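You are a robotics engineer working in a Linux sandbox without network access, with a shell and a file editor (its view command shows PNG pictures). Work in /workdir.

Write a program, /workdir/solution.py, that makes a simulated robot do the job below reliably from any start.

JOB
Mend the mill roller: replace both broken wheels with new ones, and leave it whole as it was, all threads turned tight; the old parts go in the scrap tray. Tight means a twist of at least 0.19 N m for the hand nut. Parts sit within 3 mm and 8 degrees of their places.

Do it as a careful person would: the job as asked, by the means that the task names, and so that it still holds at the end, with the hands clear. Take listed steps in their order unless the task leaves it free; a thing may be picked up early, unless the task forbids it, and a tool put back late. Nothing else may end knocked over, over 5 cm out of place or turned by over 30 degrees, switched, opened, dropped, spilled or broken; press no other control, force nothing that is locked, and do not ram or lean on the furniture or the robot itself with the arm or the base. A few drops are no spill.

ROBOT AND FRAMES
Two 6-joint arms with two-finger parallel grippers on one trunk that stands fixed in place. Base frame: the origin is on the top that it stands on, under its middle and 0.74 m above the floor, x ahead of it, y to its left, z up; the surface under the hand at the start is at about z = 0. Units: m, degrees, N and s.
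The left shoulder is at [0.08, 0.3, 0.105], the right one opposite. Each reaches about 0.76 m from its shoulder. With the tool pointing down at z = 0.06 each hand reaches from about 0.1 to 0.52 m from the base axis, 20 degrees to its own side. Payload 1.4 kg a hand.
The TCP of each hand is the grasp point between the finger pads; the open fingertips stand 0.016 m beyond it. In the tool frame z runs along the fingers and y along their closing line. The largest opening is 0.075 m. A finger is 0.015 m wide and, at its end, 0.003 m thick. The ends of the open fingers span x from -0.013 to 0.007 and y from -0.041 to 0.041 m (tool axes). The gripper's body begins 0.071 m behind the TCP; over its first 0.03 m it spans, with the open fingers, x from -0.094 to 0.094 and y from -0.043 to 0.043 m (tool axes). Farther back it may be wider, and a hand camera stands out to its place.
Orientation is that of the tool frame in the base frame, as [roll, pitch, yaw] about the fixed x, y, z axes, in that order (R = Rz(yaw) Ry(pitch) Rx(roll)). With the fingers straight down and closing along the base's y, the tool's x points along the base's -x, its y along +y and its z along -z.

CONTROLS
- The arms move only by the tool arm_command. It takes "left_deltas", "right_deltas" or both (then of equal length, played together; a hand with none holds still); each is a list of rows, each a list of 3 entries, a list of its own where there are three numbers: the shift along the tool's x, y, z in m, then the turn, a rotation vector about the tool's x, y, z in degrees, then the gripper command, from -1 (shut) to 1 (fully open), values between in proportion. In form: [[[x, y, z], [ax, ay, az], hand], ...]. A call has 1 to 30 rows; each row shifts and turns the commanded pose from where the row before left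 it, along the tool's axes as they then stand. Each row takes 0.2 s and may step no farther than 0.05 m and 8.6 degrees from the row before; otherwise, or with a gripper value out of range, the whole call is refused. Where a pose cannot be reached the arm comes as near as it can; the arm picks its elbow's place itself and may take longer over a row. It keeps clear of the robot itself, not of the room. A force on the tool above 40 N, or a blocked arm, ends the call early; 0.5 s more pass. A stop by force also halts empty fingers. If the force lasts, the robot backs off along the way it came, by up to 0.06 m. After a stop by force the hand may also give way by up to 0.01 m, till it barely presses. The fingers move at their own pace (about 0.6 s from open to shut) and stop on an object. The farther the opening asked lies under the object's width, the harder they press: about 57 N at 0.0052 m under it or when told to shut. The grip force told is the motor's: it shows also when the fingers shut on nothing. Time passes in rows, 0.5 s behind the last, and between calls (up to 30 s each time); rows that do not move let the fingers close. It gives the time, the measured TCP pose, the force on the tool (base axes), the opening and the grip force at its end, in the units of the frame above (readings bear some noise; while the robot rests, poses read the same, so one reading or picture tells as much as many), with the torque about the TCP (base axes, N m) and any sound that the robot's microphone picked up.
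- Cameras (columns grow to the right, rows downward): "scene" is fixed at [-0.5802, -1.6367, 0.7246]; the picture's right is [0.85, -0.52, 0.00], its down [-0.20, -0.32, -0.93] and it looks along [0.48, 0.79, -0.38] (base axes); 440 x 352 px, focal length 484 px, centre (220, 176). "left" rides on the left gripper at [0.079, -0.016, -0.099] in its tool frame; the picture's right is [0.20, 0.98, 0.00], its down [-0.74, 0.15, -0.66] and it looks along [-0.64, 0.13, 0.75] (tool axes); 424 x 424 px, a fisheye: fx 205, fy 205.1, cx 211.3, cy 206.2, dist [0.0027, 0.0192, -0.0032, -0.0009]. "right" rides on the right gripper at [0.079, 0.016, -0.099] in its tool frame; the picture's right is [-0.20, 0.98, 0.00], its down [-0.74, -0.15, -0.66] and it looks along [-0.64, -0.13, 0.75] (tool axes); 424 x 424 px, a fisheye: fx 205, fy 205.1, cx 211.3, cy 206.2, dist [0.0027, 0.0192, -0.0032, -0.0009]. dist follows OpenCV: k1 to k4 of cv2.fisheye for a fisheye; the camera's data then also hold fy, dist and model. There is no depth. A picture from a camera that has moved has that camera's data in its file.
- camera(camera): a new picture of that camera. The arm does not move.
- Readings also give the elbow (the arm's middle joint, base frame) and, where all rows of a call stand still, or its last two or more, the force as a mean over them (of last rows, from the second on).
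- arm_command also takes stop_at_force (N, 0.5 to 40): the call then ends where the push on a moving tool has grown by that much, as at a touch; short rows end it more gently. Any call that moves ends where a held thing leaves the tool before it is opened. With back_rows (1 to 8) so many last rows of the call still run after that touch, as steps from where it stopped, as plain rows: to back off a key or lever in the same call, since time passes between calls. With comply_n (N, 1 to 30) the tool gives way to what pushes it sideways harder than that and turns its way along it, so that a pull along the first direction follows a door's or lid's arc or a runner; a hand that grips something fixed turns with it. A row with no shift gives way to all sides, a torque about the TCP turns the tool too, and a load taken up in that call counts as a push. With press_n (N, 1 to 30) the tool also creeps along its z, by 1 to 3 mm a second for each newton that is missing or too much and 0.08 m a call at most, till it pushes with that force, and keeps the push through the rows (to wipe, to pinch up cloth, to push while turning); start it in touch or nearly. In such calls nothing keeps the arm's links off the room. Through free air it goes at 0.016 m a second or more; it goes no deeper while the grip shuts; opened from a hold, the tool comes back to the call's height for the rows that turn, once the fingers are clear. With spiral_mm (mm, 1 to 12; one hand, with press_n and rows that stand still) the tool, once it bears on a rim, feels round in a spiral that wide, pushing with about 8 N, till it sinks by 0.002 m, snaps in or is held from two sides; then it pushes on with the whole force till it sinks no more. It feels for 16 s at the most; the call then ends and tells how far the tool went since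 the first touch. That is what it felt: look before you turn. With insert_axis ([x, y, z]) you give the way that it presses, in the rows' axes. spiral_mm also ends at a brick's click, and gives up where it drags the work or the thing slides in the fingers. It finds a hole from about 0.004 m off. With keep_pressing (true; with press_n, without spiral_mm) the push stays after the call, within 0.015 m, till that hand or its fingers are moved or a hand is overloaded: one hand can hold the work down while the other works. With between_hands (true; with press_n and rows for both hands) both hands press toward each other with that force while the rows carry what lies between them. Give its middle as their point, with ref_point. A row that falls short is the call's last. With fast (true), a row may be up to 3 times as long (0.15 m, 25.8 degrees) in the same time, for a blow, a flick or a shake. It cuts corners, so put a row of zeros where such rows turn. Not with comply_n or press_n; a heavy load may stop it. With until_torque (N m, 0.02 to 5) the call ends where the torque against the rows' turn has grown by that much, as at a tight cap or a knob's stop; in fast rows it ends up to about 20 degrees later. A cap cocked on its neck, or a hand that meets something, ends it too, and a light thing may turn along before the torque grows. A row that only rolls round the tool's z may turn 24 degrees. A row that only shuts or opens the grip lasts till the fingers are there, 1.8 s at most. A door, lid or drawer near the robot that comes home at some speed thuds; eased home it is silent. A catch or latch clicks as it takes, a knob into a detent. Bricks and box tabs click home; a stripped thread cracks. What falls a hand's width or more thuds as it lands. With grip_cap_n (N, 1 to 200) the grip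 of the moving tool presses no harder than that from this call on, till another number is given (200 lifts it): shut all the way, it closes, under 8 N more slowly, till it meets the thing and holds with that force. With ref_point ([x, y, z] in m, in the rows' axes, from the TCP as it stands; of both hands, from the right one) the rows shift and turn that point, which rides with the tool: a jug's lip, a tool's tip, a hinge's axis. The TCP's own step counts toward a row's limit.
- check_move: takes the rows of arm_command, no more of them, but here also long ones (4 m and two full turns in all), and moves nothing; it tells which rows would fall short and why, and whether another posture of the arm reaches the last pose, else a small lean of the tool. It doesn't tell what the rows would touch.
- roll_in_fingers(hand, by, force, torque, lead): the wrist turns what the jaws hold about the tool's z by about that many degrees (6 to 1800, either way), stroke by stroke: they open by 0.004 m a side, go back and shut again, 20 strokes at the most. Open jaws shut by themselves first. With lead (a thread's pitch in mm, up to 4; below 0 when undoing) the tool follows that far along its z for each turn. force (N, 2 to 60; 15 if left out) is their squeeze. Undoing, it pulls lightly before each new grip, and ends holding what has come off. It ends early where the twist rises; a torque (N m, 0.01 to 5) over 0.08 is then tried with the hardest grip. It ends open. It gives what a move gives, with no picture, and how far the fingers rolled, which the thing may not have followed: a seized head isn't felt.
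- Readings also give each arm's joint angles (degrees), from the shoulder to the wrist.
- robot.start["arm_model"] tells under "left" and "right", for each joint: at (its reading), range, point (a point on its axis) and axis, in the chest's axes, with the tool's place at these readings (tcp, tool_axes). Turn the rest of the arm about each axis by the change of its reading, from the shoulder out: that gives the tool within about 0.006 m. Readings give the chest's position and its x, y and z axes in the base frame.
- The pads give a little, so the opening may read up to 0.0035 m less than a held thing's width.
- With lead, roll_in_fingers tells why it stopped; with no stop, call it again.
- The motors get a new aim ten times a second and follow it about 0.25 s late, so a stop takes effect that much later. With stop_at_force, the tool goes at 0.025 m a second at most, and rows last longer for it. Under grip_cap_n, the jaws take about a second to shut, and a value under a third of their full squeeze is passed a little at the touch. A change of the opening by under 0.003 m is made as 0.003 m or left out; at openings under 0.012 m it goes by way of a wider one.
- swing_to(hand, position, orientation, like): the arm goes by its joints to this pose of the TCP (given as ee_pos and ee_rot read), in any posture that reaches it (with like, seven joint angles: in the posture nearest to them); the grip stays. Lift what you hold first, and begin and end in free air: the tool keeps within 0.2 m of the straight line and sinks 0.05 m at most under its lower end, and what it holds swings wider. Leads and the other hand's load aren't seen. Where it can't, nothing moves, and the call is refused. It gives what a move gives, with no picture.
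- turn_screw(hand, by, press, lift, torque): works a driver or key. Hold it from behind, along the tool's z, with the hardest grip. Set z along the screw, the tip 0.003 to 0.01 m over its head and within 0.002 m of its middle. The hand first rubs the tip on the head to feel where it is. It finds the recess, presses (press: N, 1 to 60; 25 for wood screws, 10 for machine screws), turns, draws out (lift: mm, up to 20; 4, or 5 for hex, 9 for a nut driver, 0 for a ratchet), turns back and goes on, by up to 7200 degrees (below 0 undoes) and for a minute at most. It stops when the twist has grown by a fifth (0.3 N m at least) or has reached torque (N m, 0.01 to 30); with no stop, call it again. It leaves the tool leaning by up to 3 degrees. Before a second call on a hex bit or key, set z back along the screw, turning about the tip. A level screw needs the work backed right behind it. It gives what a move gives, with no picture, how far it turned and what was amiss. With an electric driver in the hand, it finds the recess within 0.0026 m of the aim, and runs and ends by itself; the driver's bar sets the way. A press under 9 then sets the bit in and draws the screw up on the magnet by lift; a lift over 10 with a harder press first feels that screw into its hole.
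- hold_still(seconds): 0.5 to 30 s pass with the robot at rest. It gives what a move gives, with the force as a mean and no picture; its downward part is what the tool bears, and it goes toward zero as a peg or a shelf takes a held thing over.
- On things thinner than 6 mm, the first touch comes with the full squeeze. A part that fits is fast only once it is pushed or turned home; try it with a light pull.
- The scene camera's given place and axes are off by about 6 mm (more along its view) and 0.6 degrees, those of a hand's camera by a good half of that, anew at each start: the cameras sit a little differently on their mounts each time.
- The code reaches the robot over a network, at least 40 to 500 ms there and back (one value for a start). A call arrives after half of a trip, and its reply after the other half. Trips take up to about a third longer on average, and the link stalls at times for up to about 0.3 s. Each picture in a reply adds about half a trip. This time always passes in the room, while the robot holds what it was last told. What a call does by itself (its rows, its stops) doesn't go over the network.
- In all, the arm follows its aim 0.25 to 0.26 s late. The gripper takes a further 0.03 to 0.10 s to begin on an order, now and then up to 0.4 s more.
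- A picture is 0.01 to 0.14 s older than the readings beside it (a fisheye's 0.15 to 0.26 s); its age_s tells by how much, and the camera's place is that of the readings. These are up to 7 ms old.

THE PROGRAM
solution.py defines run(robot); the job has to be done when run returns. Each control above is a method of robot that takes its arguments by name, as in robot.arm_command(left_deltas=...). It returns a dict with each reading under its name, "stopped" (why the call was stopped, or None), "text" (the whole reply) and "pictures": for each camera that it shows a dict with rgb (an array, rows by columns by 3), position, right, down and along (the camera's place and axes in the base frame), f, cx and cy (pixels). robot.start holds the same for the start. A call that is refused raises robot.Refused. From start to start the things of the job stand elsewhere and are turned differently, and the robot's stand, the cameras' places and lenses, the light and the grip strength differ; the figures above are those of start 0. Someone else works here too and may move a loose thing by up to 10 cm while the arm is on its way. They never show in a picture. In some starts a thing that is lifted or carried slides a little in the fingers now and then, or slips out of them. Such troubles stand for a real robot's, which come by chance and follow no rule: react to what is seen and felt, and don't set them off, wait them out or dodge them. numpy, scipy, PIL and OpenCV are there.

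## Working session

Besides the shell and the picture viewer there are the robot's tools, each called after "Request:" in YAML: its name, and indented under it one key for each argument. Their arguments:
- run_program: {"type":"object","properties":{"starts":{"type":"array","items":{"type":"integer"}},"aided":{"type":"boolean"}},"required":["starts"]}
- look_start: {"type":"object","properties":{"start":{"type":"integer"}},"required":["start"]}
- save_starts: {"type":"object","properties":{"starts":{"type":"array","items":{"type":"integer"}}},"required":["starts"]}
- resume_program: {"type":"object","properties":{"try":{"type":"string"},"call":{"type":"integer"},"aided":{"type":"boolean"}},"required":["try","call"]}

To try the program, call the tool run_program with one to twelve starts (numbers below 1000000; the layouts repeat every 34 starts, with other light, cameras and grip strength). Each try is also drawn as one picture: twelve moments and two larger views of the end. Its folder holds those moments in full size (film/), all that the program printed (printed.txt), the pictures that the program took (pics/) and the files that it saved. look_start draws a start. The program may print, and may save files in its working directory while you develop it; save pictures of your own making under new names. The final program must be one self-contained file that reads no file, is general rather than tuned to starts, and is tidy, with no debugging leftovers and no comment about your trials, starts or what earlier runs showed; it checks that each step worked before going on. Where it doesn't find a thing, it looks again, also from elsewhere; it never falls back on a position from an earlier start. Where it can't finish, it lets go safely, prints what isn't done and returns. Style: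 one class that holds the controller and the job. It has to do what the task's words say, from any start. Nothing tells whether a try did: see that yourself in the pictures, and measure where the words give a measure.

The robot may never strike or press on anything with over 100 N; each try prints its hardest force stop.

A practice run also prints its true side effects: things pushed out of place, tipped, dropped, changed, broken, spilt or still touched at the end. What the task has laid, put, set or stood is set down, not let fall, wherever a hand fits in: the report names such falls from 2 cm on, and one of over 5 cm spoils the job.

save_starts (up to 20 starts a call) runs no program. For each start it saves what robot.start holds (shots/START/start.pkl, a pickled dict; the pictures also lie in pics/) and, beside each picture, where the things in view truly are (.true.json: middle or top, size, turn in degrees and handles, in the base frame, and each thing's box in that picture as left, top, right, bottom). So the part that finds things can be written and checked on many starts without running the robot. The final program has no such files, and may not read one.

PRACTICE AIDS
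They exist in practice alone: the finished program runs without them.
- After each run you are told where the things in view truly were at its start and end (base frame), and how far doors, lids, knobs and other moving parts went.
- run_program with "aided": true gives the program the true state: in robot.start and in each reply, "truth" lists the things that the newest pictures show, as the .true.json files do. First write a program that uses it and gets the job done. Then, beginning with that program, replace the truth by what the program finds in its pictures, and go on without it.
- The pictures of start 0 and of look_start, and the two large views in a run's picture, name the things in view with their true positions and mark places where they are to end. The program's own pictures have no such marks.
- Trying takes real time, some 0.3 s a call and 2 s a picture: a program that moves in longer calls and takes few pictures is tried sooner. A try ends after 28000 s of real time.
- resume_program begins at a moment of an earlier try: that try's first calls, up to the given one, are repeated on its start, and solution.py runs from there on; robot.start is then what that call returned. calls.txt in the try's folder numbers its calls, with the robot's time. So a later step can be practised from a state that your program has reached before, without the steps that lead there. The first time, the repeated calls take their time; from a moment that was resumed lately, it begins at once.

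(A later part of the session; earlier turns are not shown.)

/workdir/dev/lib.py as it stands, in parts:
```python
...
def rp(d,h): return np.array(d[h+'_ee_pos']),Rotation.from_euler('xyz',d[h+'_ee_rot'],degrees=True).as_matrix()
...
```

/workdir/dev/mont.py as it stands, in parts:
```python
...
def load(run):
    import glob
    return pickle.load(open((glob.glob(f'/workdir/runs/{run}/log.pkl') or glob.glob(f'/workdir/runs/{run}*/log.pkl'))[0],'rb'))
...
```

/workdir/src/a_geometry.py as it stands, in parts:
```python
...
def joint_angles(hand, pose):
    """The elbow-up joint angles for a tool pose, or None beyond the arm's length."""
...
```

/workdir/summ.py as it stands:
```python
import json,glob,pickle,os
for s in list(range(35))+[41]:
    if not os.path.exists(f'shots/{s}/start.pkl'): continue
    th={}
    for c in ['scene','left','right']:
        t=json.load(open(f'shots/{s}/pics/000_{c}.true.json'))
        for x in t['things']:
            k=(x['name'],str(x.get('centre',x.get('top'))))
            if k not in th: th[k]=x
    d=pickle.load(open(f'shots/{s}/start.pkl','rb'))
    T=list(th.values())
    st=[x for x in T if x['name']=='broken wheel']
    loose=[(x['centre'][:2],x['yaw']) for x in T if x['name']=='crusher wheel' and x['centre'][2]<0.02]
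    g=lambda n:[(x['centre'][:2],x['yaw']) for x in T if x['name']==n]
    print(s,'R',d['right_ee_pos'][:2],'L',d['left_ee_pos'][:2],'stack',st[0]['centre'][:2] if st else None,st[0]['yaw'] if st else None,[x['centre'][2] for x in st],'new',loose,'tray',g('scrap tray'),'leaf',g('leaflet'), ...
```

```bash
cd /workdir && cat src/b_edges.py src/c_models.py
```

```text
# ---------------------------------------------------------------- pictures and edge fitting

def project(view, points):
    """Pixels of points given in the camera's axes."""
    radius = np.hypot(points[..., 0], points[..., 1]) + 1e-12
    angle = np.arctan2(radius, points[..., 2])
    bent = angle * np.polyval([*view.dist[::-1], 1.0], angle * angle)
    return view.centre + view.focal * points[..., :2] * (bent / radius)[..., None]


def pixels(view, camera, points):
    return project(view, (points - camera[0]) @ camera[1])


def sight_lines(view, camera, uv):
    offset = (np.asarray(uv, float) - view.centre) / view.focal
    bent = np.linalg.norm(offset, axis=-1, keepdims=True) + 1e-12
    angle = bent
    for _ in range(8):
        angle = bent / np.polyval([*view.dist[::-1], 1.0], angle * angle)
    return np.concatenate([offset / bent * np.sin(angle), np.cos(angle)], -1) @ camera[1].T


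def on_level(view, camera, uv, height):
    ray = sight_lines(view, camera, uv)
    return camera[0] + ray * ((height - camera[0][2]) / np.minimum(ray[..., 2:], -1e-6))


def sample(image, uv):
    height, width = image.shape[:2]
    u, v = np.clip(uv[..., 0], 0, width - 1.001), np.clip(uv[..., 1], 0, height - 1.001)
    column, row = u.astype(int), v.astype(int)
    a, b = (u - column)[..., None], (v - row)[..., None]
    return ((image[row, column] * (1 - a) + image[row, column + 1] * a) * (1 - b)
            + (image[row + 1, column] * (1 - a) + image[row + 1, column + 1] * a) * b)


def within(mask, uv):
    column, row = np.rint(uv[..., 0]).astype(int), np.rint(uv[..., 1]).astype(int)
    inside = (column >= 0) & (row >= 0) & (column < mask.shape[1]) & (row < mask.shape[0])
    return inside & mask[row * inside, column * inside]


def edges(points, tangents, contrast, keep=True, tag=""):
    """Edge samples. Outside is to the right of the tangent as the camera sees it; contrast is
    the colour change expected from inside to outside, or zeros for any change."""
    points = np.asarray(points, float)
    keep = np.broadcast_to(keep, len(points))
    return SimpleNamespace(points=points[keep], tangents=np.broadcast_to(tangents, points.shape)[keep],
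                           contrast=np.broadcast_to(contrast, points.shape)[keep],
                           tags=np.full(keep.sum(), tag, object))


def joined(*groups):
    return SimpleNamespace(**{name: np.concatenate([getattr(group, name) for group in groups])
                              for name in ("points", "tangents", "contrast", "tags")})


def edge_pixels(view, camera, outline):
    """Where the edge samples lie in the picture, and their outward normals there."""
    uv = pixels(view, camera, outline.points)
    along = pixels(view, camera, outline.points + 1e-4 * outline.tangents) - uv
    along /= np.linalg.norm(along, axis=1, keepdims=True) + 1e-12
    return uv, along[:, ::-1] * [-1, 1]


def edge_strengths(view, uv, normals, contrast, steps):
    """How strongly the colour changes as expected, at each step along each normal."""
    across = normals[:, ::-1] * [1, -1]
    spots = (uv[:, None, None] + steps[None, :, None, None] * normals[:, None, None]
             + np.array([-0.7, 0, 0.7])[None, None, :, None] * across[:, None, None])
    profile = sample(view.rgb, spots).mean(2)
    slope = 2 * ndimage.gaussian_filter1d(profile, 1.2, axis=1, order=1)
    signed = (slope * contrast[:, None]).sum(-1)
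    strength = np.where(contrast.any(1)[:, None], signed, np.linalg.norm(slope, axis=-1))
    return strength / (profile.mean((1, 2))[:, None] + 20)


def match_edges(view, camera, outline, reach, usable):
    """Finds each edge sample in the picture, within reach pixels of where it is expected."""
    uv, normals = edge_pixels(view, camera, outline)
    shown = within(usable, uv)
    uv, normals = uv[shown], normals[shown]
    steps = np.arange(-reach - 2, reach + 2.01, 0.5)
    strength = edge_strengths(view, uv, normals, outline.contrast[shown], steps)
    score = strength * np.exp(-0.5 * (steps / reach) ** 2)
    score[:, :4] = score[:, -4:] = -1
    rows, best = np.arange(len(uv)), score.argmax(1)
    before, peak, after = strength[rows, best - 1], strength[rows, best], strength[rows, best + 1]
    offset = 0.5 * (before - after) / np.minimum(before - 2 * peak + after, -1e-9)
    found = (np.abs(offset) <= 1) & (peak > 0.025)
    return SimpleNamespace(points=outline.points[shown], normals=normals, tags=outline.tags[shown],
                           uv=uv + (steps[best] + 0.5 * np.clip(offset, -1, 1))[:, None] * normals,
                           weights=found * np.clip(peak / 0.08, 0, 1))


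def misfit(view, camera, match):
    return ((pixels(view, camera, match.points) - match.uv) * match.normals).sum(1)


def fit_edges(sights, x, spread, reaches, prior=None):
    """Adjusts x so that model outlines fall on the pictures' edges.

    A sight is (view, camera, outline, usable): camera(x) is the camera's pose in the model's
    frame, outline(eye) the edges seen from there, usable the pixels that may show them.
    """
    x, spread = np.array(x, float), np.asarray(spread, float)
    prior = x.copy() if prior is None else prior
    for reach in reaches:
        matches = [match_edges(view, camera(x), outline(camera(x)[0]), reach, usable)
                   for view, camera, outline, usable in sights]
        trust = np.concatenate([match.weights for match in matches])

        def misfits(y):
            return np.concatenate([misfit(view, camera(y), match)
                                   for (view, camera, _, _), match in zip(sights, matches)])

        errors = misfits(x)
        slopes = np.stack([misfits(x + step) - errors for step in 0.01 * np.diag(spread)], 1) / 0.01
        step = np.zeros(len(x))
        for scale in (0.6 * reach, 0.4 * reach, 0.25 * reach, 0.2 * reach):
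            weights = trust / (1 + ((errors + slopes @ step) / scale) ** 2) / 0.5 ** 2
            stiffness = slopes.T @ (weights[:, None] * slopes) + np.eye(len(x))
            step = -np.linalg.solve(stiffness, slopes.T @ (weights * errors) + (x - prior) / spread)
        x += step * spread
    errors = misfits(x)
    good = (np.abs(errors) < 0.7) & (trust > 0)
    tags = np.concatenate([match.tags for match in matches])
    return SimpleNamespace(x=x, good=int(good.sum()), share=good.sum() / max(len(good), 1),
                           shares={tag: good[tags == tag].mean() for tag in set(tags)},
                           spread=spread * np.sqrt(np.diag(np.linalg.inv(stiffness))), matches=matches)


def edge_scores(view, camera, outline, shifts, usable, blur=1.2):
    """How well the outline fits the picture when moved by each of the shifts."""
    smooth = cv2.GaussianBlur(view.rgb, (0, 0), blur)
    level = smooth.mean(2, keepdims=True) + 20
    slopes = np.dstack([np.gradient(smooth, axis=1) / level, np.gradient(smooth, axis=0) / level])
    normals = edge_pixels(view, camera, outline)[1]
    uv = pixels(view, camera, outline.points[None] + shifts[:, None])
    found = sample(slopes, uv)
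    slope = found[..., :3] * normals[:, :1] + found[..., 3:] * normals[:, 1:]
    strength = np.where(outline.contrast.any(1), (slope * outline.contrast).sum(-1),
                        np.linalg.norm(slope, axis=-1))
    return (np.clip(strength / 0.15, -1, 1) * within(usable, uv)).mean(1)


def grid(*axes):
    return np.stack(np.meshgrid(*axes, indexing="ij"), -1).reshape(-1, len(axes))


# ---------------------------------------------------------------- outlines of the things

BRIGHTER = np.array([0.65, 0.6, 0.3])
LESS_GREEN = np.array([1.0, -0.7, 0.0])
LESS_BLUE = np.array([0.6, 0.2, -0.8])
ANY_CHANGE = np.zeros(3)


def ring(radius, count):
    angles = np.linspace(0, 2 * np.pi, count, endpoint=False)
    radial = np.stack([np.cos(angles), np.sin(angles), 0 * angles], 1)
    return radius * radial, np.cross(UP, radial)


def polyline(corners, counts, margin=0.1):
    """Points and tangents along the stretches between consecutive corners."""
    points, tangents = [], []
    for a, b, count in zip(corners[:-1], corners[1:], counts):
        shares = np.linspace(margin, 1 - margin, count) if count > 1 else np.full(count, 0.5)
        points.append(a + shares[:, None] * (b - a))
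        tangents.append(np.tile((b - a) / np.linalg.norm(b - a), (count, 1)))
    return np.concatenate(points), np.concatenate(tangents)


def rectangle(half_x, half_y, count, margin=0.1):
    corners = np.array([[1, -1, 0], [1, 1, 0], [-1, 1, 0], [-1, -1, 0], [1, -1, 0]]) * [half_x, half_y, 0]
    return polyline(corners, [count] * 4, margin)


def facing(eye, points, tangents):
    """Whether the wall under a counter-clockwise contour is turned toward the eye."""
    return ((eye - points) * np.cross(tangents, UP)).sum(1) > 0


def silhouette(eye, points, tangents, bottom, top):
    """The outline of an upright prism: its foot where it faces the eye, else its top."""
    return points + np.where(facing(eye, points, tangents), bottom, top)[:, None] * UP


def behind(eye, points, radius, bottom, top, centre=(0.0, 0.0)):
    """Whether an upright cylinder stands between the eye and each point."""
    start, way = points[:, :2] - centre, eye - points
    rise = np.where(np.abs(way[:, 2]) < 1e-6, 1e-6, way[:, 2])
    ends = np.sort(np.clip((np.array([[bottom], [top]]) - points[:, 2]) / rise, 0, 1), axis=0)
    nearest = np.clip(-(start * way[:, :2]).sum(1) / ((way[:, :2] ** 2).sum(1) + 1e-12), *ends)
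    return (ends[1] > ends[0]) & (np.linalg.norm(start + nearest[:, None] * way[:, :2], axis=1) < radius)


def finger_outline(eye, gap):
    groups = []
    for side in (-1, 1):
        points, tangents = polyline((FINGER + [0, gap / 2, 0]) * [1, side, 1], (16, 2, 1, 7, 12))
        groups.append(edges(points, side * tangents, BRIGHTER, points[:, 2] > -0.032 - (points[:, 0] > 0)))
    return joined(*groups)


def stand_outline(eye, pile_top):
    """The base plate and the green flange on it."""
    points, tangents = rectangle(*PLATE[:2], 24, 0.04)
    points = silhouette(eye, points, tangents, 0, PLATE[2])
    plate = edges(points, tangents, BRIGHTER, ~behind(eye, points, 0.031, 0.02, pile_top), "plate")
    points, tangents = ring(FLANGE[0], 48)
    points = silhouette(eye, points, tangents, PLATE[2], FLANGE[1])
    return joined(plate, edges(points, tangents, LESS_GREEN, ~behind(eye, points, 0.031, 0.02, pile_top), "flange"))


def nut_outline(eye, yaw=0.0, shape=None):
    """The five-lobed knob, with its foot at the origin."""
    r0, r5, r10, z0, z1 = NUT_SHAPE if shape is None else shape
    angles = np.linspace(0, 2 * np.pi, 80, endpoint=False)
    points = ring(1.0, 80)[0] * (r0 + r5 * np.cos(5 * angles) + r10 * np.cos(10 * angles))[:, None]
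    tangents = np.roll(points, -1, 0) - np.roll(points, 1, 0)
    tangents /= np.linalg.norm(tangents, axis=1, keepdims=True)
    near = facing(eye, points, tangents)
    outer = near == ((eye - points)[:, :2] * points[:, :2]).sum(1).__gt__(0)
    return edges(silhouette(eye, points, tangents, z0, z1), tangents, LESS_BLUE, outer, "nut")


PLATE = (0.07, 0.055, 0.012)
FLANGE = (0.036, 0.016)
NUT_SHAPE = MM * np.array([22.3, 2.7, 0, 17, 26])
```

```bash
cd /workdir && cat dev/lib.py dev/n1.py dev/base.py dev/mont.py; cat dev/e3.py
```

```text
import glob,pickle,sys
for _f in sorted(glob.glob('/workdir/src/[abc]_*.py')): exec(open(_f).read())
from mont import load,shots,montage
np.set_printoptions(precision=4,suppress=True,linewidth=170)
def rp(d,h): return np.array(d[h+'_ee_pos']),Rotation.from_euler('xyz',d[h+'_ee_rot'],degrees=True).as_matrix()
def cp(p): return np.array(p['position']),Rotation.from_matrix(np.stack([p['right'],p['down'],p['along']],1)).as_matrix()
def mkview(log,d,h,p):
    mount=compose(invert(rp(log[0],h)),cp(log[0]['pictures'][h]))
    v=SimpleNamespace(rgb=np.asarray(p['rgb'],np.float32),dist=np.array(p['dist']),centre=np.array([p['cx'],p['cy']]),focal=np.array([p['f'],p['fy']]),hand=h,gap=d[h+'_finger_gap'],mount=mount,d=d)
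    v.q=joint_angles(h,compose(cp(p),invert(mount)))
    yy,xx=np.mgrid[:424,:424]; v.lens=(np.hypot(xx-211.5,yy-211.5)<222)&(xx>3)&(yy>3)&(xx<420)&(yy<420)
    return v
def camera(v,e): return compose(true_tool(v.hand,v.q,e),nudged(v.mount,np.r_[v.mount[1].T@e[11:14],e[14:17]]))
def truth(d):
    T=d['truth']; return T['things'] if isinstance(T,dict) else T
def gam(im,g=0.6): return (255*(np.clip(im,0,255)/255.)**g).astype(np.uint8)
def overlay(v,cam,m,scale=4,half=60,g=0.7,centre=None):
    uv=pixels(v,cam,m.points); c=(uv.mean(0) if centre is None else np.array(centre)).astype(int); x0,y0=np.clip(c-half,0,424-2*half)
    im=cv2.resize(gam(v.rgb[y0:y0+2*half,x0:x0+2*half],g),None,fx=scale,fy=scale,interpolation=cv2.INTER_CUBIC)
    e=misfit(v,cam,m) if hasattr(m,'uv') else np.zeros(len(uv)); W=m.weights if hasattr(m,'uv') else np.ones(len(uv))
    for p,a,w in zip(uv,e,W):
        q=(p-[x0,y0]+.5)*scale-.5; cv2.circle(im,tuple(np.rint(q).astype(int).tolist()),1,(255,255,0) if w==0 else (0,255,255) if abs(a)<.7 else (255,0,0),-1)
    return im
def virt(v,cam,target,half,n=400,up=(0,0,1),g=0.7):
    z=np.array(target)-cam[0]; z/=np.linalg.norm(z); x=np.cross(z,up); x/=np.linalg.norm(x); y=np.cross(z,x)
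    a=(np.arange(n)-n/2+0.5)*2*half/n
    uv=pixels(v,cam,np.array(target)+a[None,:,None]*x+a[:,None,None]*y).astype(np.float32)
    return gam(cv2.remap(v.rgb,uv[...,0],uv[...,1],cv2.INTER_CUBIC),g)
def ortho(v,cam,c,half,n=400,g=0.7):
    a=(np.arange(n)-n/2+0.5)*2*half/n
    uv=pixels(v,cam,np.array(c)+a[None,:,None]*[1,0,0]+a[:,None,None]*[0,-1,0]).astype(np.float32)
    return gam(cv2.remap(v.rgb,uv[...,0],uv[...,1],cv2.INTER_CUBIC),g)
from lib import *
import time
ims=[];keep={}
for run in ('006_start1','006_start6','006_start9','006_start17'):
    log=load(run); V=[mkview(log,d,h,p) for i,d,h,p in shots(log)]; t0=time.time()
    st=[t for t in truth(log[0]) if t['name']=='broken wheel'][0]; S=(np.array(st['centre'])*[1,1,0],about_z(st['yaw']))
    ny=[t for t in truth(log[0]) if t['name']=='hand nut'][0]['yaw']-st['yaw']
    v=SimpleNamespace(**vars(V[0])); v.rgb=np.median([a.rgb for a in V[:6]],0).astype(np.float32)
    D=grid(np.arange(-9,9.1),np.arange(-9,9.1),np.arange(-18,18.1,3))@v.mount[1].T
    e=np.zeros(17); e[11:14]=D[edge_scores(v,v.mount,finger_outline(None,0.075),-MM*D,v.lens).argmax()]
    cm=lambda x:nudged(v.mount,np.r_[v.mount[1].T@x[:3],x[3:]])
    f=fit_edges([(v,cm,lambda eye:finger_outline(eye,0.075),v.lens)],e[11:],ERROR_SPREAD[11:],(3,2,2),np.zeros(6)); e[11:]=f.x
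    print(run,'mount',f.x.round(2),f.share,f.spread.round(2))
    v=V[1]; o=stand_outline(compose(invert(S),camera(v,e))[0],0.18); best=(-9,)
    for yaw in range(-6,7,3):
        Sy=(S[0],S[1]@about_z(yaw)); D=MM*grid(np.arange(-45,46,3),np.arange(-45,46,3),np.arange(-20,21,10))
        sc=edge_scores(v,compose(invert(Sy),camera(v,e)),o,D,v.lens,1.5)
        if sc.max()>best[0]: best=(sc.max(),compose(Sy,(D[sc.argmax()],np.eye(3))))
    # start from the error which explains the coarse find
    want=compose(S,compose(invert(best[1]),camera(v,e)))
    from scipy.optimize import least_squares
    sp=ERROR_SPREAD.copy(); sp[11:14]=0.5; pr=e.copy()
    e=least_squares(lambda x:np.r_[(camera(v,x)[0]-want[0])/2e-3,turn_vector(camera(v,x)[1]@want[1].T)/.5,(x-pr)/sp],e).x
    sights=lambda Vs:[(v,(lambda x,v=v:compose(invert(S),camera(v,x))),lambda eye:stand_outline(eye,0.18),v.lens) for v in Vs]
    for Vs,re in (([V[1]],(5,3)),([V[i] for i in (1,4,6,8,10,13)],(6,4,3)),(V,(6,4,2))):
        f=fit_edges(sights(Vs),e,sp,re,pr); e=f.x
    print('  plate',e.round(1),round(f.share,2),round(time.time()-t0,1))
    keep[run]=(V,S,e,pr,sp,ny)
    for i in (1,11,14): ims.append(ortho(V[i],compose(invert(S),camera(V[i],e)),[0,0,0.175],0.04))
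pickle.dump(keep,open('n1.pkl','wb'))
montage(ims[:6],3,'../pics/a.png')
import numpy as np, pickle, math
from scipy.spatial.transform import Rotation as Rot
np.set_printoptions(precision=4,suppress=True,linewidth=160)
def rv(v): return Rot.from_rotvec(v).as_matrix()
def rpy(a): return Rot.from_euler('xyz',a,degrees=True).as_matrix()
def Rx(a): return rv([math.radians(a),0,0])
def Ry(a): return rv([0,math.radians(a),0])
def Rz(a): return rv([0,0,math.radians(a)])
DOWN=np.diag([-1.,1,-1])
BASE={'left':np.array([0.06,0.3,0.105]),'right':np.array([0.06,-0.3,0.105])}
SG={'left':-1,'right':1}
LO=np.array([-148,-88,2,-88,2,-118.]);HI=np.array([173,118,175,88,178,118.])
def fk(side,q):
    q=list(q)
    if len(q)==7: q=q[:2]+q[3:]
    s=SG[side]
    R=Rz(s*q[0]); p=BASE[side]+R@[0.02,0,0]
    R=R@Ry(q[1]); p=p+R@[0,0,0.264]
    R=R@Ry(q[2]-90); p=p+R@[0.245,0,0.06]
    R=R@Ry(q[3]-90); p=p+R@[0,0,-0.074]
    R=R@Rx(-s*(q[4]-90))@Rz(-s*q[5]); p=p+R@[-0.044,0,-0.1663]
    return p,R@DOWN
def ik(side,p,R):
    s=SG[side]; H=R@DOWN
    w=p-H@[-0.044,0,-0.1663]-BASE[side]
    az=math.degrees(math.atan2(w[1],w[0]))
    th,b,c=Rot.from_matrix(Rz(-az)@H).as_euler('YXZ',degrees=True)
    w=Rz(-az)@w+Ry(th)@[0,0,0.074]-[0.02,0,0]
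    L=math.hypot(w[0],w[2]); l1=0.264; l2=math.hypot(0.245,0.06)
    cs=(L*L-l1*l1-l2*l2)/(2*l1*l2)
    if abs(cs)>1: return None
    e=math.acos(cs)
    q1=math.degrees(math.atan2(w[0],w[2])-math.atan2(l2*math.sin(e),l1+l2*math.cos(e)))
    q2=math.degrees(e)+math.degrees(math.atan2(0.06,0.245))
    return np.array([s*az,q1,q2,th+180-q1-q2,90-s*b,-s*c])
def margin(side,p,R):
    q=ik(side,np.array(p,float),R)
    return -99 if q is None else min((q-LO).min(),(HI-q).min())
def tool(yaw,pitch=0):
    "fingers lean outward (along heading yaw) by pitch"
    return Rz(yaw)@Ry(-pitch)@DOWN
class Bot:
    def __init__(s,robot):
        s.r=robot; s.last=robot.start; s.log=[dict(robot.start)]
        s.cmd={h:s.pose(h) for h in BASE}; s.grip={h:1.0 for h in BASE}
    def pose(s,h): return np.array(s.last[h+'_ee_pos']),rpy(s.last[h+'_ee_rot'])
    def call(s,name,**k):
        r=getattr(s.r,name)(**k)
        if 'right_ee_pos' in r: s.last=r
        d=dict(r); d['call']=(name,k); d['cmd']={h:(a.copy(),b.copy()) for h,(a,b) in s.cmd.items()}; s.log.append(d)
        return r
    def rows(s,h,p,R,step=0.03,ang=7,grip=None):
        p0,R0=s.cmd[h]; p=np.array(p,float)
        w=Rot.from_matrix(R0.T@R).as_rotvec()
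        n=max(1,int(math.ceil(max(np.linalg.norm(p-p0)/step,np.degrees(np.linalg.norm(w))/ang))))
        if grip is not None: s.grip[h]=grip
        out=[]
        for i in range(n):
            Ri=R0@rv(w*i/n)
            out.append([(Ri.T@(p-p0)/n).tolist(),np.degrees(w/n).tolist(),s.grip[h]])
        s.cmd[h]=(p,R)
        return out
    def move(s,h,p,R,step=0.03,ang=7,grip=None,**k):
        rows=s.rows(h,p,R,step,ang,grip)
        for i in range(0,len(rows),30):
            r=s.call('arm_command',**{h+'_deltas':rows[i:i+30]},**k)
        pm,Rm=s.pose(h)
        pass
        return r
    def save(s): pickle.dump(s.log,open('log.pkl','wb'))
import sys,pickle,numpy as np,cv2
def load(run):
    import glob
    return pickle.load(open((glob.glob(f'/workdir/runs/{run}/log.pkl') or glob.glob(f'/workdir/runs/{run}*/log.pkl'))[0],'rb'))
def shots(log):
    out=[]
    for i,d in enumerate(log):
        if 'right_ee_pos' in d: last=d
        if i>0:
            for k in d.get('pictures',{}): out.append((i,{**last,**d},k,d['pictures'][k]))
    return out
def montage(ims,cols,fn,scale=1):
    ims=[cv2.resize(np.ascontiguousarray(i),None,fx=scale,fy=scale,interpolation=cv2.INTER_CUBIC) if scale!=1 else i for i in ims]
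    h=max(i.shape[0] for i in ims);w=max(i.shape[1] for i in ims); rows=(len(ims)+cols-1)//cols
    W=np.zeros((rows*h,cols*w,3),np.uint8)
    for n,i in enumerate(ims): W[n//cols*h:n//cols*h+i.shape[0],n%cols*w:n%cols*w+i.shape[1]]=i
    cv2.imwrite(fn,W[:,:,::-1])
if __name__=='__main__':
    S=shots(load(sys.argv[1])); ims=[]
    for n,(i,d,k,p) in enumerate(S):
        im=np.array(p['rgb']).copy(); cv2.putText(im,f'{n}',(2,16),0,0.6,(255,255,0),2); ims.append(im)
    if len(sys.argv)>2: ims=[ims[int(a)] for a in sys.argv[2].split(',')]
    montage(ims,int(sys.argv[3]) if len(sys.argv)>3 else 4,'/workdir/pics/a.png',float(sys.argv[4]) if len(sys.argv)>4 else 1)
def run(robot):
    b=Bot(robot)
    try:
        b.move('left',[0.30,0.25,0.2],tool(-10,10))
        b.move('left',[0.22,0.12,0.16],tool(-50,0))
        b.move('left',[0.25,0.08,0.10],tool(-20,-20))
        b.move('right',[0.36,-0.15,0.13],tool(0,0))
        b.move('right',[0.40,-0.10,0.08],tool(-20,-20))
        for g in (1,0.5,0,-0.4,-1):
            r=b.call('arm_command',left_deltas=[[[0,0,0],[0,0,0],g]]*4,right_deltas=[[[0,0,0],[0,0,0],g]]*4)
            print(g,r['left_finger_gap'],r['right_finger_gap'])
            b.call('camera',camera='left');b.call('camera',camera='right')
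    finally:
        b.save()
```

```bash
cd /workdir && rm -f dev/ba1.pkl dev/ba4.pkl && sed -i 's/edges(points, side \* tangents, BRIGHTER/edges(points, -side * tangents, BRIGHTER/' src/c_models.py && cd dev && python3 n1.py
```

```text
006_start1 mount [ 2.36  0.82 -7.75  0.17 -0.01 -0.11] 0.9864864864864865 [0.29 0.54 0.38 0.16 0.2  0.12]
  plate [-0.1  1.6 -0.3  0.2 -0.1  1.2  3.1 -1.7 -5.1  0.3 -1.8  3.   1.2 -9.8 -0.3 -0.  -0.3] 0.93 1.9
006_start6 mount [-4.23  0.49  3.39  0.2   0.12  0.02] 0.972972972972973 [0.25 0.49 0.33 0.15 0.2  0.11]
  plate [ 0.5  1.5 -0.6  3.7  2.1  3.9 15.8 -0.2 -7.5  0.2 -1.  -3.1  0.9 -0.4 -0.2  0.  -0.2] 0.94 1.7
006_start9 mount [ 2.55  4.3  -6.79 -0.09  0.12 -0.05] 0.8918918918918919 [0.31 0.53 0.4  0.16 0.2  0.11]
  plate [-0.4  0.9  0.2  2.3  0.3  0.2 13.1  2.3 -7.   0.1 -1.2  3.2  4.8 -9.7 -0.6  0.1 -0.4] 0.94 1.6
006_start17 mount [ 3.42  3.05 -6.8  -0.07  0.07 -0.13] 0.9594594594594594 [0.29 0.55 0.38 0.16 0.2  0.11]
  plate [-0.1  1.8 -0.4 -0.3 -0.9 -3.5  0.1 -0.8 -4.  -0.4 -1.7  4.2  3.  -8.2 -0.5  0.1 -0.1] 0.9 1.6
```

View /workdir/start0/pics/000_scene.png

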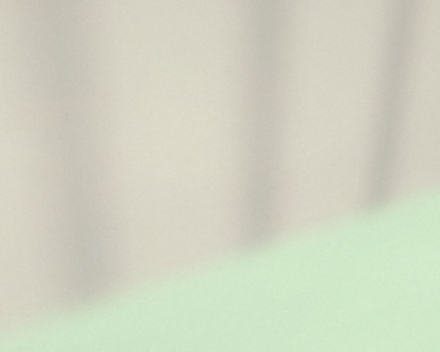

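View /workdir/pics/a.png

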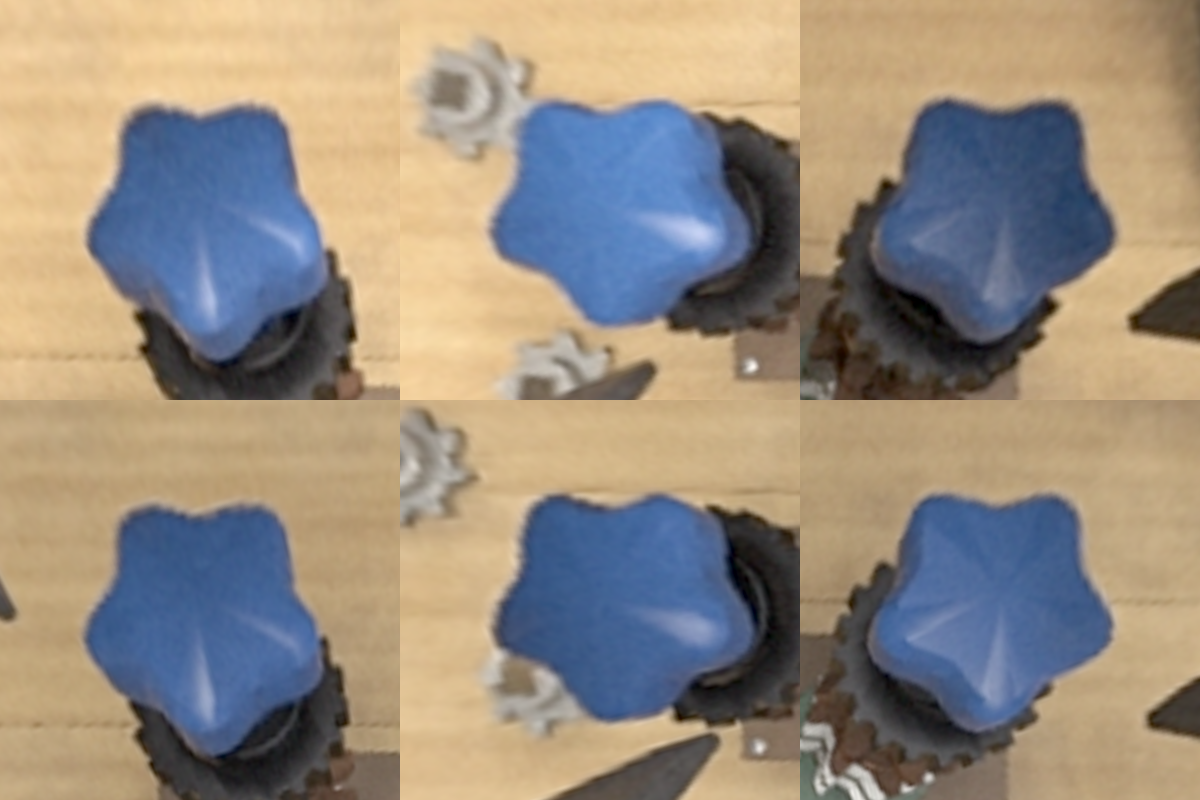

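```bash
cd /workdir && cat dev/e2.py; python3 summ.py | head -50; python3 - <<'E'
import json
d=json.load(open('/workdir/shots/1/pics/'+sorted(__import__('os').listdir('/workdir/shots/1/pics'))[0])) if 0 else None
import os;print(os.listdir('/workdir/shots/1'),os.listdir('/workdir/shots/1/pics'))
E
```

```text
def run(robot):
    b=Bot(robot)
    T=robot.start['truth']; T=T['things'] if isinstance(T,dict) else T
    st=[t for t in T if t['name']=='broken wheel'][0]; S=np.array(st['centre'])*[1,1,0]
    h='right' if S[1]<0 else 'left'; sg=SG[h]
    B=BASE[h]*[1,1,0]; az=math.degrees(math.atan2(*(S-B)[1::-1])); r0=np.linalg.norm(S-B)
    def at(daz,r,z): return B+Rz(az+daz)@[r,0,0]+[0,0,z]
    def mv(p,R,look=True):
        if margin(h,p,R)<0: print('unreachable',p); return
        rows=b.rows(h,p,R)
        b.call('arm_command',**{h+'_deltas':rows})
        if look: b.call('hold_still',seconds=0.5); b.call('camera',camera=h)
    def lean(a,p,yaw): return Rz(a)@Ry(-p)@Rz(yaw)@DOWN
    try:
        p,R=b.pose(h)
        mv(p+[0,0,0.11],tool(0,22),False)
        mv(at(0,r0,0.25),lean(az,24,0))
        for dz,pi,yaw,dr,da in [(0.215,15,0,0,0),(0.215,15,0,-0.03,0),(0.215,15,0,0,0),(0.215,15,0,0.03,0),(0.215,15,0,0,0),(0.215,15,0,0,10),(0.215,15,0,0,0),(0.215,15,0,0,-10),(0.215,15,0,0,0),
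                          (0.215,17,40,0,0),(0.215,20,80,0,0),(0.215,15,0,0,0),(0.215,17,-40,0,0),(0.215,20,-80,0,0),(0.215,15,0,0,0),(0.25,35,0,-0.05,0),(0.23,25,0,-0.08,0),(0.23,25,0,-0.08,25),(0.23,25,0,-0.08,-25),(0.23,25,0,0,0)]:
            mv(at(da,r0+dr,dz),lean(az+da,pi,yaw))
        for side in (1,-1):
            mv(at(side*40,r0,0.23),lean(az+side*40,20,0),False)
            for z,pi,yaw,dr in [(0.16,0,-30,0),(0.10,0,-30,0),(0.06,15,-30,0),(0.06,0,-60,0.03),(0.10,15,-30,-0.03)]:
                mv(at(side*40,r0+dr,z),lean(az+side*40,pi,side*yaw))
            mv(at(side*40,r0,0.23),lean(az+side*40,20,0),False)
            mv(at(0,r0,0.24),lean(az,22,0),False)
    finally:
        b.save()
0 R [0.3873, -0.2197] L [0.3075, 0.2974] stack [0.225, -0.2] -90.0 [0.088, 0.115] new [([0.328, -0.011], 100.0), ([0.242, -0.338], 6.0)] tray [([0.19, -0.5], -90.0)] leaf [([0.425, -0.56], -101.0)] hop [([0.5, 0.24], -82.0)] set()
1 R [0.3883, -0.2189] L [0.307, 0.2972] stack [0.225, -0.2] -90.0 [0.088, 0.115] new [([0.165, -0.046], 174.0), ([0.301, -0.008], 81.0)] tray [([0.19, -0.5], -90.0)] leaf [([0.406, -0.566], -86.0)] hop [([0.5, 0.24], -82.0)] set()
2 R [0.3982, -0.2974] L [0.3968, 0.2971] stack [0.194, 0.159] 45.0 [0.088, 0.115] new [([0.093, 0.054], -16.0), ([0.235, -0.048], 17.0)] tray [([0.431, 0.346], 45.0)] leaf [([0.248, 0.577], 30.0)] hop [] set()
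3 R [0.3064, -0.2976] L [0.3061, 0.2978] stack [0.225, -0.2] -90.0 [0.088, 0.115] new [([0.104, -0.154], 36.0), ([0.174, -0.007], 112.0)] tray [([0.19, -0.5], -90.0)] leaf [([0.412, -0.419], -99.0)] hop [([0.5, 0.24], -82.0)] set()
4 R [0.3991, -0.2971] L [0.3968, 0.2976] stack [0.225, -0.15] -90.0 [0.088, 0.115] new [([0.11, -0.088], -43.0), ([0.317, 0.017], -148.0)] tray [([0.19, -0.45], -90.0)] leaf [([0.499, -0.35], -97.0)] hop [([0.5, 0.29], -82.0)] set()
5 R [0.3995, -0.2968] L [0.3087, 0.2974] stack [0.225, -0.15] -90.0 [0.088, 0.115] new [([0.314, -0.021], 30.0), ([0.323, 0.073], 162.0)] tray [([0.19, -0.45], -90.0)] leaf [([0.514, -0.365], -90.0)] hop [([0.5, 0.29], -82.0)] set()
6 R [0.3895, -0.2189] L [0.3076, 0.2973] stack [0.225, -0.2] -90.0 [0.088, 0.115] new [([0.31, 0.032], 36.0), ([0.209, -0.031], 178.0)] tray [([0.19, -0.5], -90.0)] leaf [([0.451, -0.502], -111.0)] hop [([0.5, 0.24], -82.0)] set()
8 R [0.3876, -0.2195] L [0.3072, 0.2976] stack [0.225, -0.2] -90.0 [0.088, 0.115] new [([0.227, -0.082], -102.0), ([0.368, -0.108], -62.0)] tray [([0.19, -0.5], -90.0)] leaf [([0.479, -0.425], -107.0)] hop [([0.5, 0.24], -82.0)] set()
9 R [0.3894, -0.219] L [0.3071, 0.2974] stack [0.225, -0.2] -90.0 [0.088, 0.115] new [([0.118, -0.147], 56.0), ([0.184, 0.027], 29.0)] tray [([0.19, -0.5], -90.0)] leaf [([0.49, -0.498], -91.0)] hop [([0.5, 0.24], -82.0)] set()
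10 R [0.3994, -0.2981] L [0.3077, 0.2975] stack [0.225, -0.15] -90.0 [0.088, 0.115] new [([0.118, -0.034], 76.0), ([0.199, 0.207], -132.0)] tray [([0.19, -0.45], -90.0)] leaf [([0.488, -0.463], -94.0)] hop [([0.5, 0.29], -82.0)] set()
11 R [0.3895, -0.2191] L [0.3075, 0.2974] stack [0.225, -0.2] -90.0 [0.088, 0.115] new [([0.067, 0.118], -62.0), ([0.427, -0.098], -23.0)] tray [([0.19, -0.5], -90.0)] leaf [([0.435, -0.526], -111.0)] hop [([0.5, 0.24], -82.0)] set()
12 R [0.3974, -0.2974] L [0.3968, 0.2982] stack None None [] new [([0.407, 0.015], 116.0), ([0.263, 0.073], 9.0)] tray [([0.19, -0.45], -90.0)] leaf [([0.5, -0.28], -93.0)] hop [([0.5, 0.29], -82.0)] set()
13 R [0.3072, -0.2977] L [0.3068, 0.2979] stack [0.225, -0.15] -90.0 [0.088, 0.115] new [([0.218, -0.016], 90.0), ([0.275, 0.156], 74.0)] tray [([0.19, -0.45], -90.0)] leaf [([0.447, -0.473], -76.0)] hop [([0.5, 0.29], -82.0)] set()
14 R [0.3979, -0.2975] L [0.3986, 0.2971] stack [0.194, 0.159] 45.0 [0.088, 0.115] new [([0.185, 0.003], 86.0), ([0.101, 0.057], 89.0)] tray [([0.431, 0.346], 45.0)] leaf [([0.29, 0.573], 33.0)] hop [] set()
15 R [0.3885, -0.2191] L [0.307, 0.2973] stack [0.225, -0.2] -90.0 [0.088, 0.115] new [([0.173, -0.074], -34.0), ([0.326, 0.019], 35.0)] tray [([0.19, -0.5], -90.0)] leaf [([0.464, -0.431], -97.0)] hop [([0.5, 0.24], -82.0)] set()
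16 R [0.3059, -0.2975] L [0.3074, 0.2976] stack [0.225, -0.2] -90.0 [0.088, 0.115] new [([0.154, -0.053], -32.0), ([0.123, -0.166], 18.0)] tray [([0.19, -0.5], -90.0)] leaf [([0.429, -0.423], -102.0)] hop [([0.5, 0.24], -82.0)] set()
17 R [0.3985, -0.2972] L [0.3986, 0.2972] stack [0.194, 0.159] 45.0 [0.088, 0.115] new [([0.169, -0.071], -46.0), ([0.277, 0.035], 134.0)] tray [([0.431, 0.346], 45.0)] leaf [([0.247, 0.558], 29.0)] hop [] set()
18 R [0.3984, -0.2972] L [0.3068, 0.2971] stack [0.225, -0.2] -90.0 [0.088, 0.115] new [([0.134, -0.204], -57.0), ([0.27, -0.032], 5.0)] tray [([0.19, -0.5], -90.0)] leaf [([0.422, -0.556], -75.0)] hop [([0.5, 0.24], -82.0)] set()
19 R [0.3063, -0.2973] L [0.305, 0.297] stack [0.225, -0.2] -90.0 [0.088, 0.115] new [([0.312, -0.021], -42.0), ([0.176, 0.021], -148.0)] tray [([0.19, -0.5], -90.0)] leaf [([0.428, -0.457], -103.0)] hop [([0.5, 0.24], -82.0)] set()
20 R [0.3886, -0.2195] L [0.306, 0.2974] stack [0.225, -0.2] -90.0 [0.088] new [([0.371, 0.017], -169.0)] tray [([0.19, -0.5], -90.0)] leaf [([0.434, -0.521], -79.0)] hop [([0.5, 0.24], -82.0)] set()
21 R [0.3873, -0.2194] L [0.3072, 0.2973] stack [0.225, -0.2] -90.0 [0.088, 0.115] new [([0.382, -0.219], -63.0), ([0.239, 0.038], 154.0)] tray [([0.19, -0.5], -90.0)] leaf [([0.421, -0.571], -104.0)] hop [([0.5, 0.24], -82.0)] set()
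22 R [0.3059, -0.2985] L [0.3074, 0.2971] stack [0.225, -0.2] -90.0 [0.088, 0.115] new [([0.321, -0.116], 5.0)] tray [([0.19, -0.5], -90.0)] leaf [([0.468, -0.483], -75.0)] hop [([0.5, 0.24], -82.0)] set()
23 R [0.3894, -0.2195] L [0.3053, 0.297] stack [0.225, -0.2] -90.0 [0.088, 0.115] new [([0.134, 0.075], -143.0), ([0.292, -0.055], 37.0)] tray [([0.19, -0.5], -90.0)] leaf [([0.45, -0.42], -109.0)] hop [([0.5, 0.24], -82.0)] set()
24 R [0.3064, -0.2973] L [0.3077, 0.2973] stack [0.225, -0.15] -90.0 [0.088, 0.115] new [([0.242, 0.063], -17.0)] tray [([0.19, -0.45], -90.0)] leaf [([0.421, -0.439], -100.0)] hop [([0.5, 0.29], -82.0)] set()
25 R [0.3876, -0.2192] L [0.3071, 0.2971] stack [0.225, -0.2] -90.0 [0.088, 0.115] new [([0.186, -0.027], -81.0), ([0.266, 0.192], -172.0)] tray [([0.19, -0.5], -90.0)] leaf [([0.409, -0.495], -93.0)] hop [([0.5, 0.24], -82.0)] set()
26 R [0.3071, -0.2975] L [0.3063, 0.2969] stack [0.225, -0.2] -90.0 [0.088, 0.115] new [([0.152, 0.166], 4.0), ([0.111, -0.145], 100.0)] tray [([0.19, -0.5], -90.0)] leaf [([0.49, -0.318], -92.0)] hop [([0.5, 0.24], -82.0)] set()
27 R [0.3982, -0.2978] L [0.397, 0.2977] stack [0.225, -0.15] -90.0 [0.088, 0.115] new [([0.013, -0.12], 15.0), ([0.347, 0.052], -173.0)] tray [([0.19, -0.45], -90.0)] leaf [([0.506, -0.4], -85.0)] hop [([0.5, 0.29], -82.0)] set()
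28 R [0.3073, -0.2974] L [0.3065, 0.2972] stack [0.225, -0.2] -90.0 [0.088, 0.115] new [([0.176, 0.016], -91.0), ([0.276, 0.044], 100.0)] tray [([0.19, -0.5], -90.0)] leaf [([0.429, -0.362], -81.0)] hop [([0.5, 0.24], -82.0)] set()
29 R [0.3066, -0.2976] L [0.3073, 0.2978] stack [0.225, -0.2] -90.0 [0.088, 0.115] new [([0.146, 0.021], -130.0), ([0.407, -0.015], -122.0)] tray [([0.19, -0.5], -90.0)] leaf [([0.419, -0.384], -105.0)] hop [([0.5, 0.24], -82.0)] set()
30 R [0.3894, -0.2188] L [0.3083, 0.297] stack [0.225, -0.15] -90.0 [0.088, 0.115] new [([0.369, -0.048], 70.0), ([0.11, 0.112], 4.0)] tray [([0.19, -0.45], -90.0)] leaf [([0.428, -0.529], -83.0)] hop [([0.5, 0.29], -82.0)] set()
31 R [0.389, -0.2192] L [0.308, 0.2974] stack [0.225, -0.2] -90.0 [0.088, 0.115] new [([0.23, -0.049], 36.0), ([0.425, -0.025], 129.0)] tray [([0.19, -0.5], -90.0)] leaf [([0.426, -0.543], -95.0)] hop [([0.5, 0.24], -82.0)] set()
32 R [0.3884, -0.2192] L [0.3079, 0.2976] stack [0.225, -0.2] -90.0 [0.088, 0.115] new [([0.147, 0.189], -65.0), ([0.02, -0.107], 125.0)] tray [([0.19, -0.5], -90.0)] leaf [([0.478, -0.354], -103.0)] hop [([0.5, 0.24], -82.0)] set()
33 R [0.3063, -0.2971] L [0.3076, 0.2973] stack [0.225, -0.2] -90.0 [0.088, 0.115] new [([0.306, -0.077], 44.0), ([0.166, 0.012], 48.0)] tray [([0.19, -0.5], -90.0)] leaf [([0.446, -0.448], -89.0)] hop [([0.5, 0.24], -82.0)] set()
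34 R [0.3875, -0.2198] L [0.3077, 0.2975] stack [0.225, -0.2] -90.0 [0.088, 0.115] new [([0.328, -0.011], 100.0), ([0.242, -0.338], 6.0)] tray [([0.19, -0.5], -90.0)] leaf [([0.425, -0.56], -101.0)] hop [([0.5, 0.24], -82.0)] set()
41 R [0.399, -0.3] L [0.3994, 0.2972] stack [0.125, -0.2] -90.0 [0.088, 0.115] new [([0.174, 0.209], -49.0), ([0.069, -0.078], 1.0)] tray [([0.09, -0.5], -90.0)] leaf [([0.336, -0.543], -76.0)] hop [([0.398, 0.24], -82.0)] set()
['start.pkl', 'pics'] ['000_scene.png', '000_left.json', '000_left.png', '000_scene.json', '000_scene.true.json', '000_right.true.json', '000_right.png', '000_left.true.json', '000_right.json']
```

```bash
cd /workdir/dev && cat > lag.py <<'E'
from lib import *
for run in ('006_start1','006_start17'):
    log=load(run); h='right' if run!='006_start17' else 'left'
    prev=None
    for d in log[1:40]:
        if d['call'][0]=='camera': continue
        qc=joint_angles(h,d['cmd'][h]); qr=joint_angles(h,rp(d,h))
        if d['call'][0]=='arm_command':
            dq=qc-prev if prev is not None else qc*0; prev=qc; q0=qr
        else: print(np.round(dq).astype(int),(qr-qc).round(2),(qr-q0).round(2),((rp(d,h)[0]-d['cmd'][h][0])*1e3).round(1),d[h+'_mean force'] if h+'_mean force' in d else '')
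E
python3 lag.py; cat ../runs/006_start1/calls.txt | head -8; ls ../runs/006_start1
```

```text
[ 16 -32  26   3  -5 -14] [ 0.3  -0.26  0.28 -0.42  0.17  0.38] [-0.01 -0.07  0.01  0.06 -0.1  -0.01] [ 0.1  1.  -0.1] [0.61, 0.37, 0.6]
[0 4 5 0 0 0] [ 0.1  -0.34 -0.01 -0.05  0.13  0.11] [0. 0. 0. 0. 0. 0.] [-0.4 -0.2  1.1] [0.32, 0.42, 1.6]
[ 0 -6  4  2  0  0] [-0.07 -0.22  0.09 -0.37  0.11  0.04] [-0.05 -0.17  0.02  0.04 -0.01 -0.05] [1.1 0.  0.3] [1.03, 1.31, 1.86]
[ 0  6 -4 -2  0  0] [ 0.06 -0.28  0.33  0.06  0.15  0.17] [ 0.03  0.1  -0.07  0.07  0.01  0.02] [-1.3 -0.9 -0.6] [-1.31, -0.84, -2.01]
[ 0  6 -4 -2  0  0] [ 0.21 -0.34  0.36 -0.02  0.16  0.22] [-0.01  0.01  0.02 -0.03 -0.   -0.01] [-1.6 -0.3 -0.4] [-1.48, -0.92, -2.32]
[ 0 -6  4  2  0  0] [ 0.39 -0.16  0.06 -0.31  0.18  0.29] [ 0.01 -0.12  0.15 -0.04  0.    0.01] [0.2 1.3 0.3] [1.44, 0.42, 1.71]
[10  0  0  0  0  0] [ 0.02 -0.32  0.37 -0.15 -0.02 -0.06] [ 0.04 -0.    0.    0.    0.01  0.04] [-0.7 -0.5 -0.6] [-0.02, -0.22, -0.37]
[-10   0   0   0   0   0] [-0.19 -0.01  0.04 -0.13  0.13 -0.26] [0. 0. 0. 0. 0. 0.] [ 1.  -0.8 -0.1] [-1.21, -1.2, -2.11]
[-10   0   0   0   0   0] [-0.35 -0.05  0.18 -0.13  0.09 -0.42] [0. 0. 0. 0. 0. 0.] [ 0.6 -1.6 -0.6] [0.31, 0.12, 0.24]
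[10  0  0  0  0  0] [-0.11 -0.11  0.16 -0.15 -0.08 -0.28] [ 0.07  0.   -0.   -0.   -0.01 -0.03] [ 0.2 -0.3 -0.3] [-0.1, -0.26, -0.17]
[  9  -3   3  -1   3 -31] [-0.19 -0.08  0.19  0.01 -0.28  0.1 ] [ 0.02 -0.01  0.01  0.01  0.01  0.02] [-0.7 -0.3 -0.8] [1.2, 0.43, 1.69]
[  8  -7   7  -2   3 -33] [-0.1  -0.2   0.22  0.05 -0.16 -0.04] [ 0.02  0.02 -0.01  0.    0.04  0.12] [-0.8 -0.7 -0.7] [0.47, 0.11, 0.37]
[-17  11 -10   3  -6  64] [-0.21 -0.18  0.24 -0.26  0.05 -0.57] [-0.12  0.02 -0.01 -0.01 -0.01 -0.02] [ 0.8 -1.  -0.4] [-0.39, 0.49, -0.57]
[ 46 -31  27   3   0   0] [ 0.51  0.09 -0.43  0.04  0.21  0.25] [ 0.12  0.01 -0.01 -0.01  0.15  0.11] [-0.4 -1.5  1.7] [-0.05, 0.37, -0.03]
[0 4 5 0 0 0] [ 0.3  -0.1  -0.2   0.2   0.09  0.34] [-0.12  0.02  0.08  0.   -0.01 -0.02] [-1.1 -0.3  1.1] [-0.43, -0.67, 1.22]
[ 0 -6  4  2  0  0] [ 0.44  0.29 -0.4  -0.1   0.03  0.1 ] [0. 0. 0. 0. 0. 0.] [ 0.4 -2.2  1. ] [1.84, -0.45, 1.46]
[ 0  6 -4 -2  0  0] [-0.02 -0.1   0.47 -0.17  0.06  0.23] [-0.    0.03 -0.02 -0.01 -0.   -0.  ] [-0.4  0.5 -1.7] [-1.65, 0.43, -2.31]
[ 0  6 -4 -2  0  0] [-0.05 -0.03  0.11  0.12  0.03  0.11] [ 0.16  0.13 -0.2  -0.04  0.01  0.06] [-0.5  0.7 -0.4] [-1.48, 0.88, -2.22]
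[ 0 -6  4  2  0  0] [-0.03 -0.13  0.26 -0.43 -0.05 -0.16] [0. 0. 0. 0. 0. 0.] [ 0.7 -0.6 -0.6] [1.22, -0.82, 1.83]
[-10   0   0   0   0   0] [-0.42 -0.07 -0.06 -0.07 -0.24 -0.15] [-0.02 -0.01  0.01  0.   -0.01 -0.02] [0.8 0.5 0.5] [-1.23, 0.34, -1.96]
[10  0  0  0  0  0] [-0.52 -0.12  0.2  -0.08 -0.35 -0.55] [0. 0. 0. 0. 0. 0.] [ 0.6  1.1 -0.5] [-0.69, 1.15, -1.72]
[10  0  0  0  0  0] [-0.76 -0.38  0.48 -0.09 -0.31 -0.77] [-0.21 -0.12  0.24 -0.03 -0.03 -0.11] [ 1.   2.5 -0.9] [-0.51, 0.21, -1.29]
[-10   0   0   0   0   0] [-0.56 -0.31  0.21 -0.01 -0.16 -0.58] [0. 0. 0. 0. 0. 0.] [0.6 2.1 0. ] [0.46, -0.37, -0.48]
[-9 -3  3 -1 -3 31] [ 0.05  0.17 -0.22  0.26  0.15 -0.34] [-0.04  0.04 -0.01 -0.   -0.09  0.17] [0.  0.6 0.2] [-0.74, -0.22, 0.0]
[-8 -7  7 -2 -3 33] [ 0.16  0.17 -0.19  0.2   0.37 -0.18] [ 0.08 -0.02 -0.   -0.03  0.11  0.04] [ 0.1  0.6 -0.1] [0.56, -0.75, 1.67]
[ 17  11 -10   3   6 -64] [-0.14  0.11 -0.31  0.1  -0.29  0.41] [ 0.02 -0.01  0.01  0.    0.01  0.02] [-0.1 -0.9  1. ] [-0.22, 0.33, -0.82]
1 1.5 s arm_command
2 3.5 s arm_command
3 4.8 s hold_still
4 5.0 s camera
5 6.3 s arm_command
6 7.6 s hold_still
7 7.8 s camera
8 9.2 s arm_command
calls.txt
film
film.png
log.pkl
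pics
printed.txt
solution.py
```

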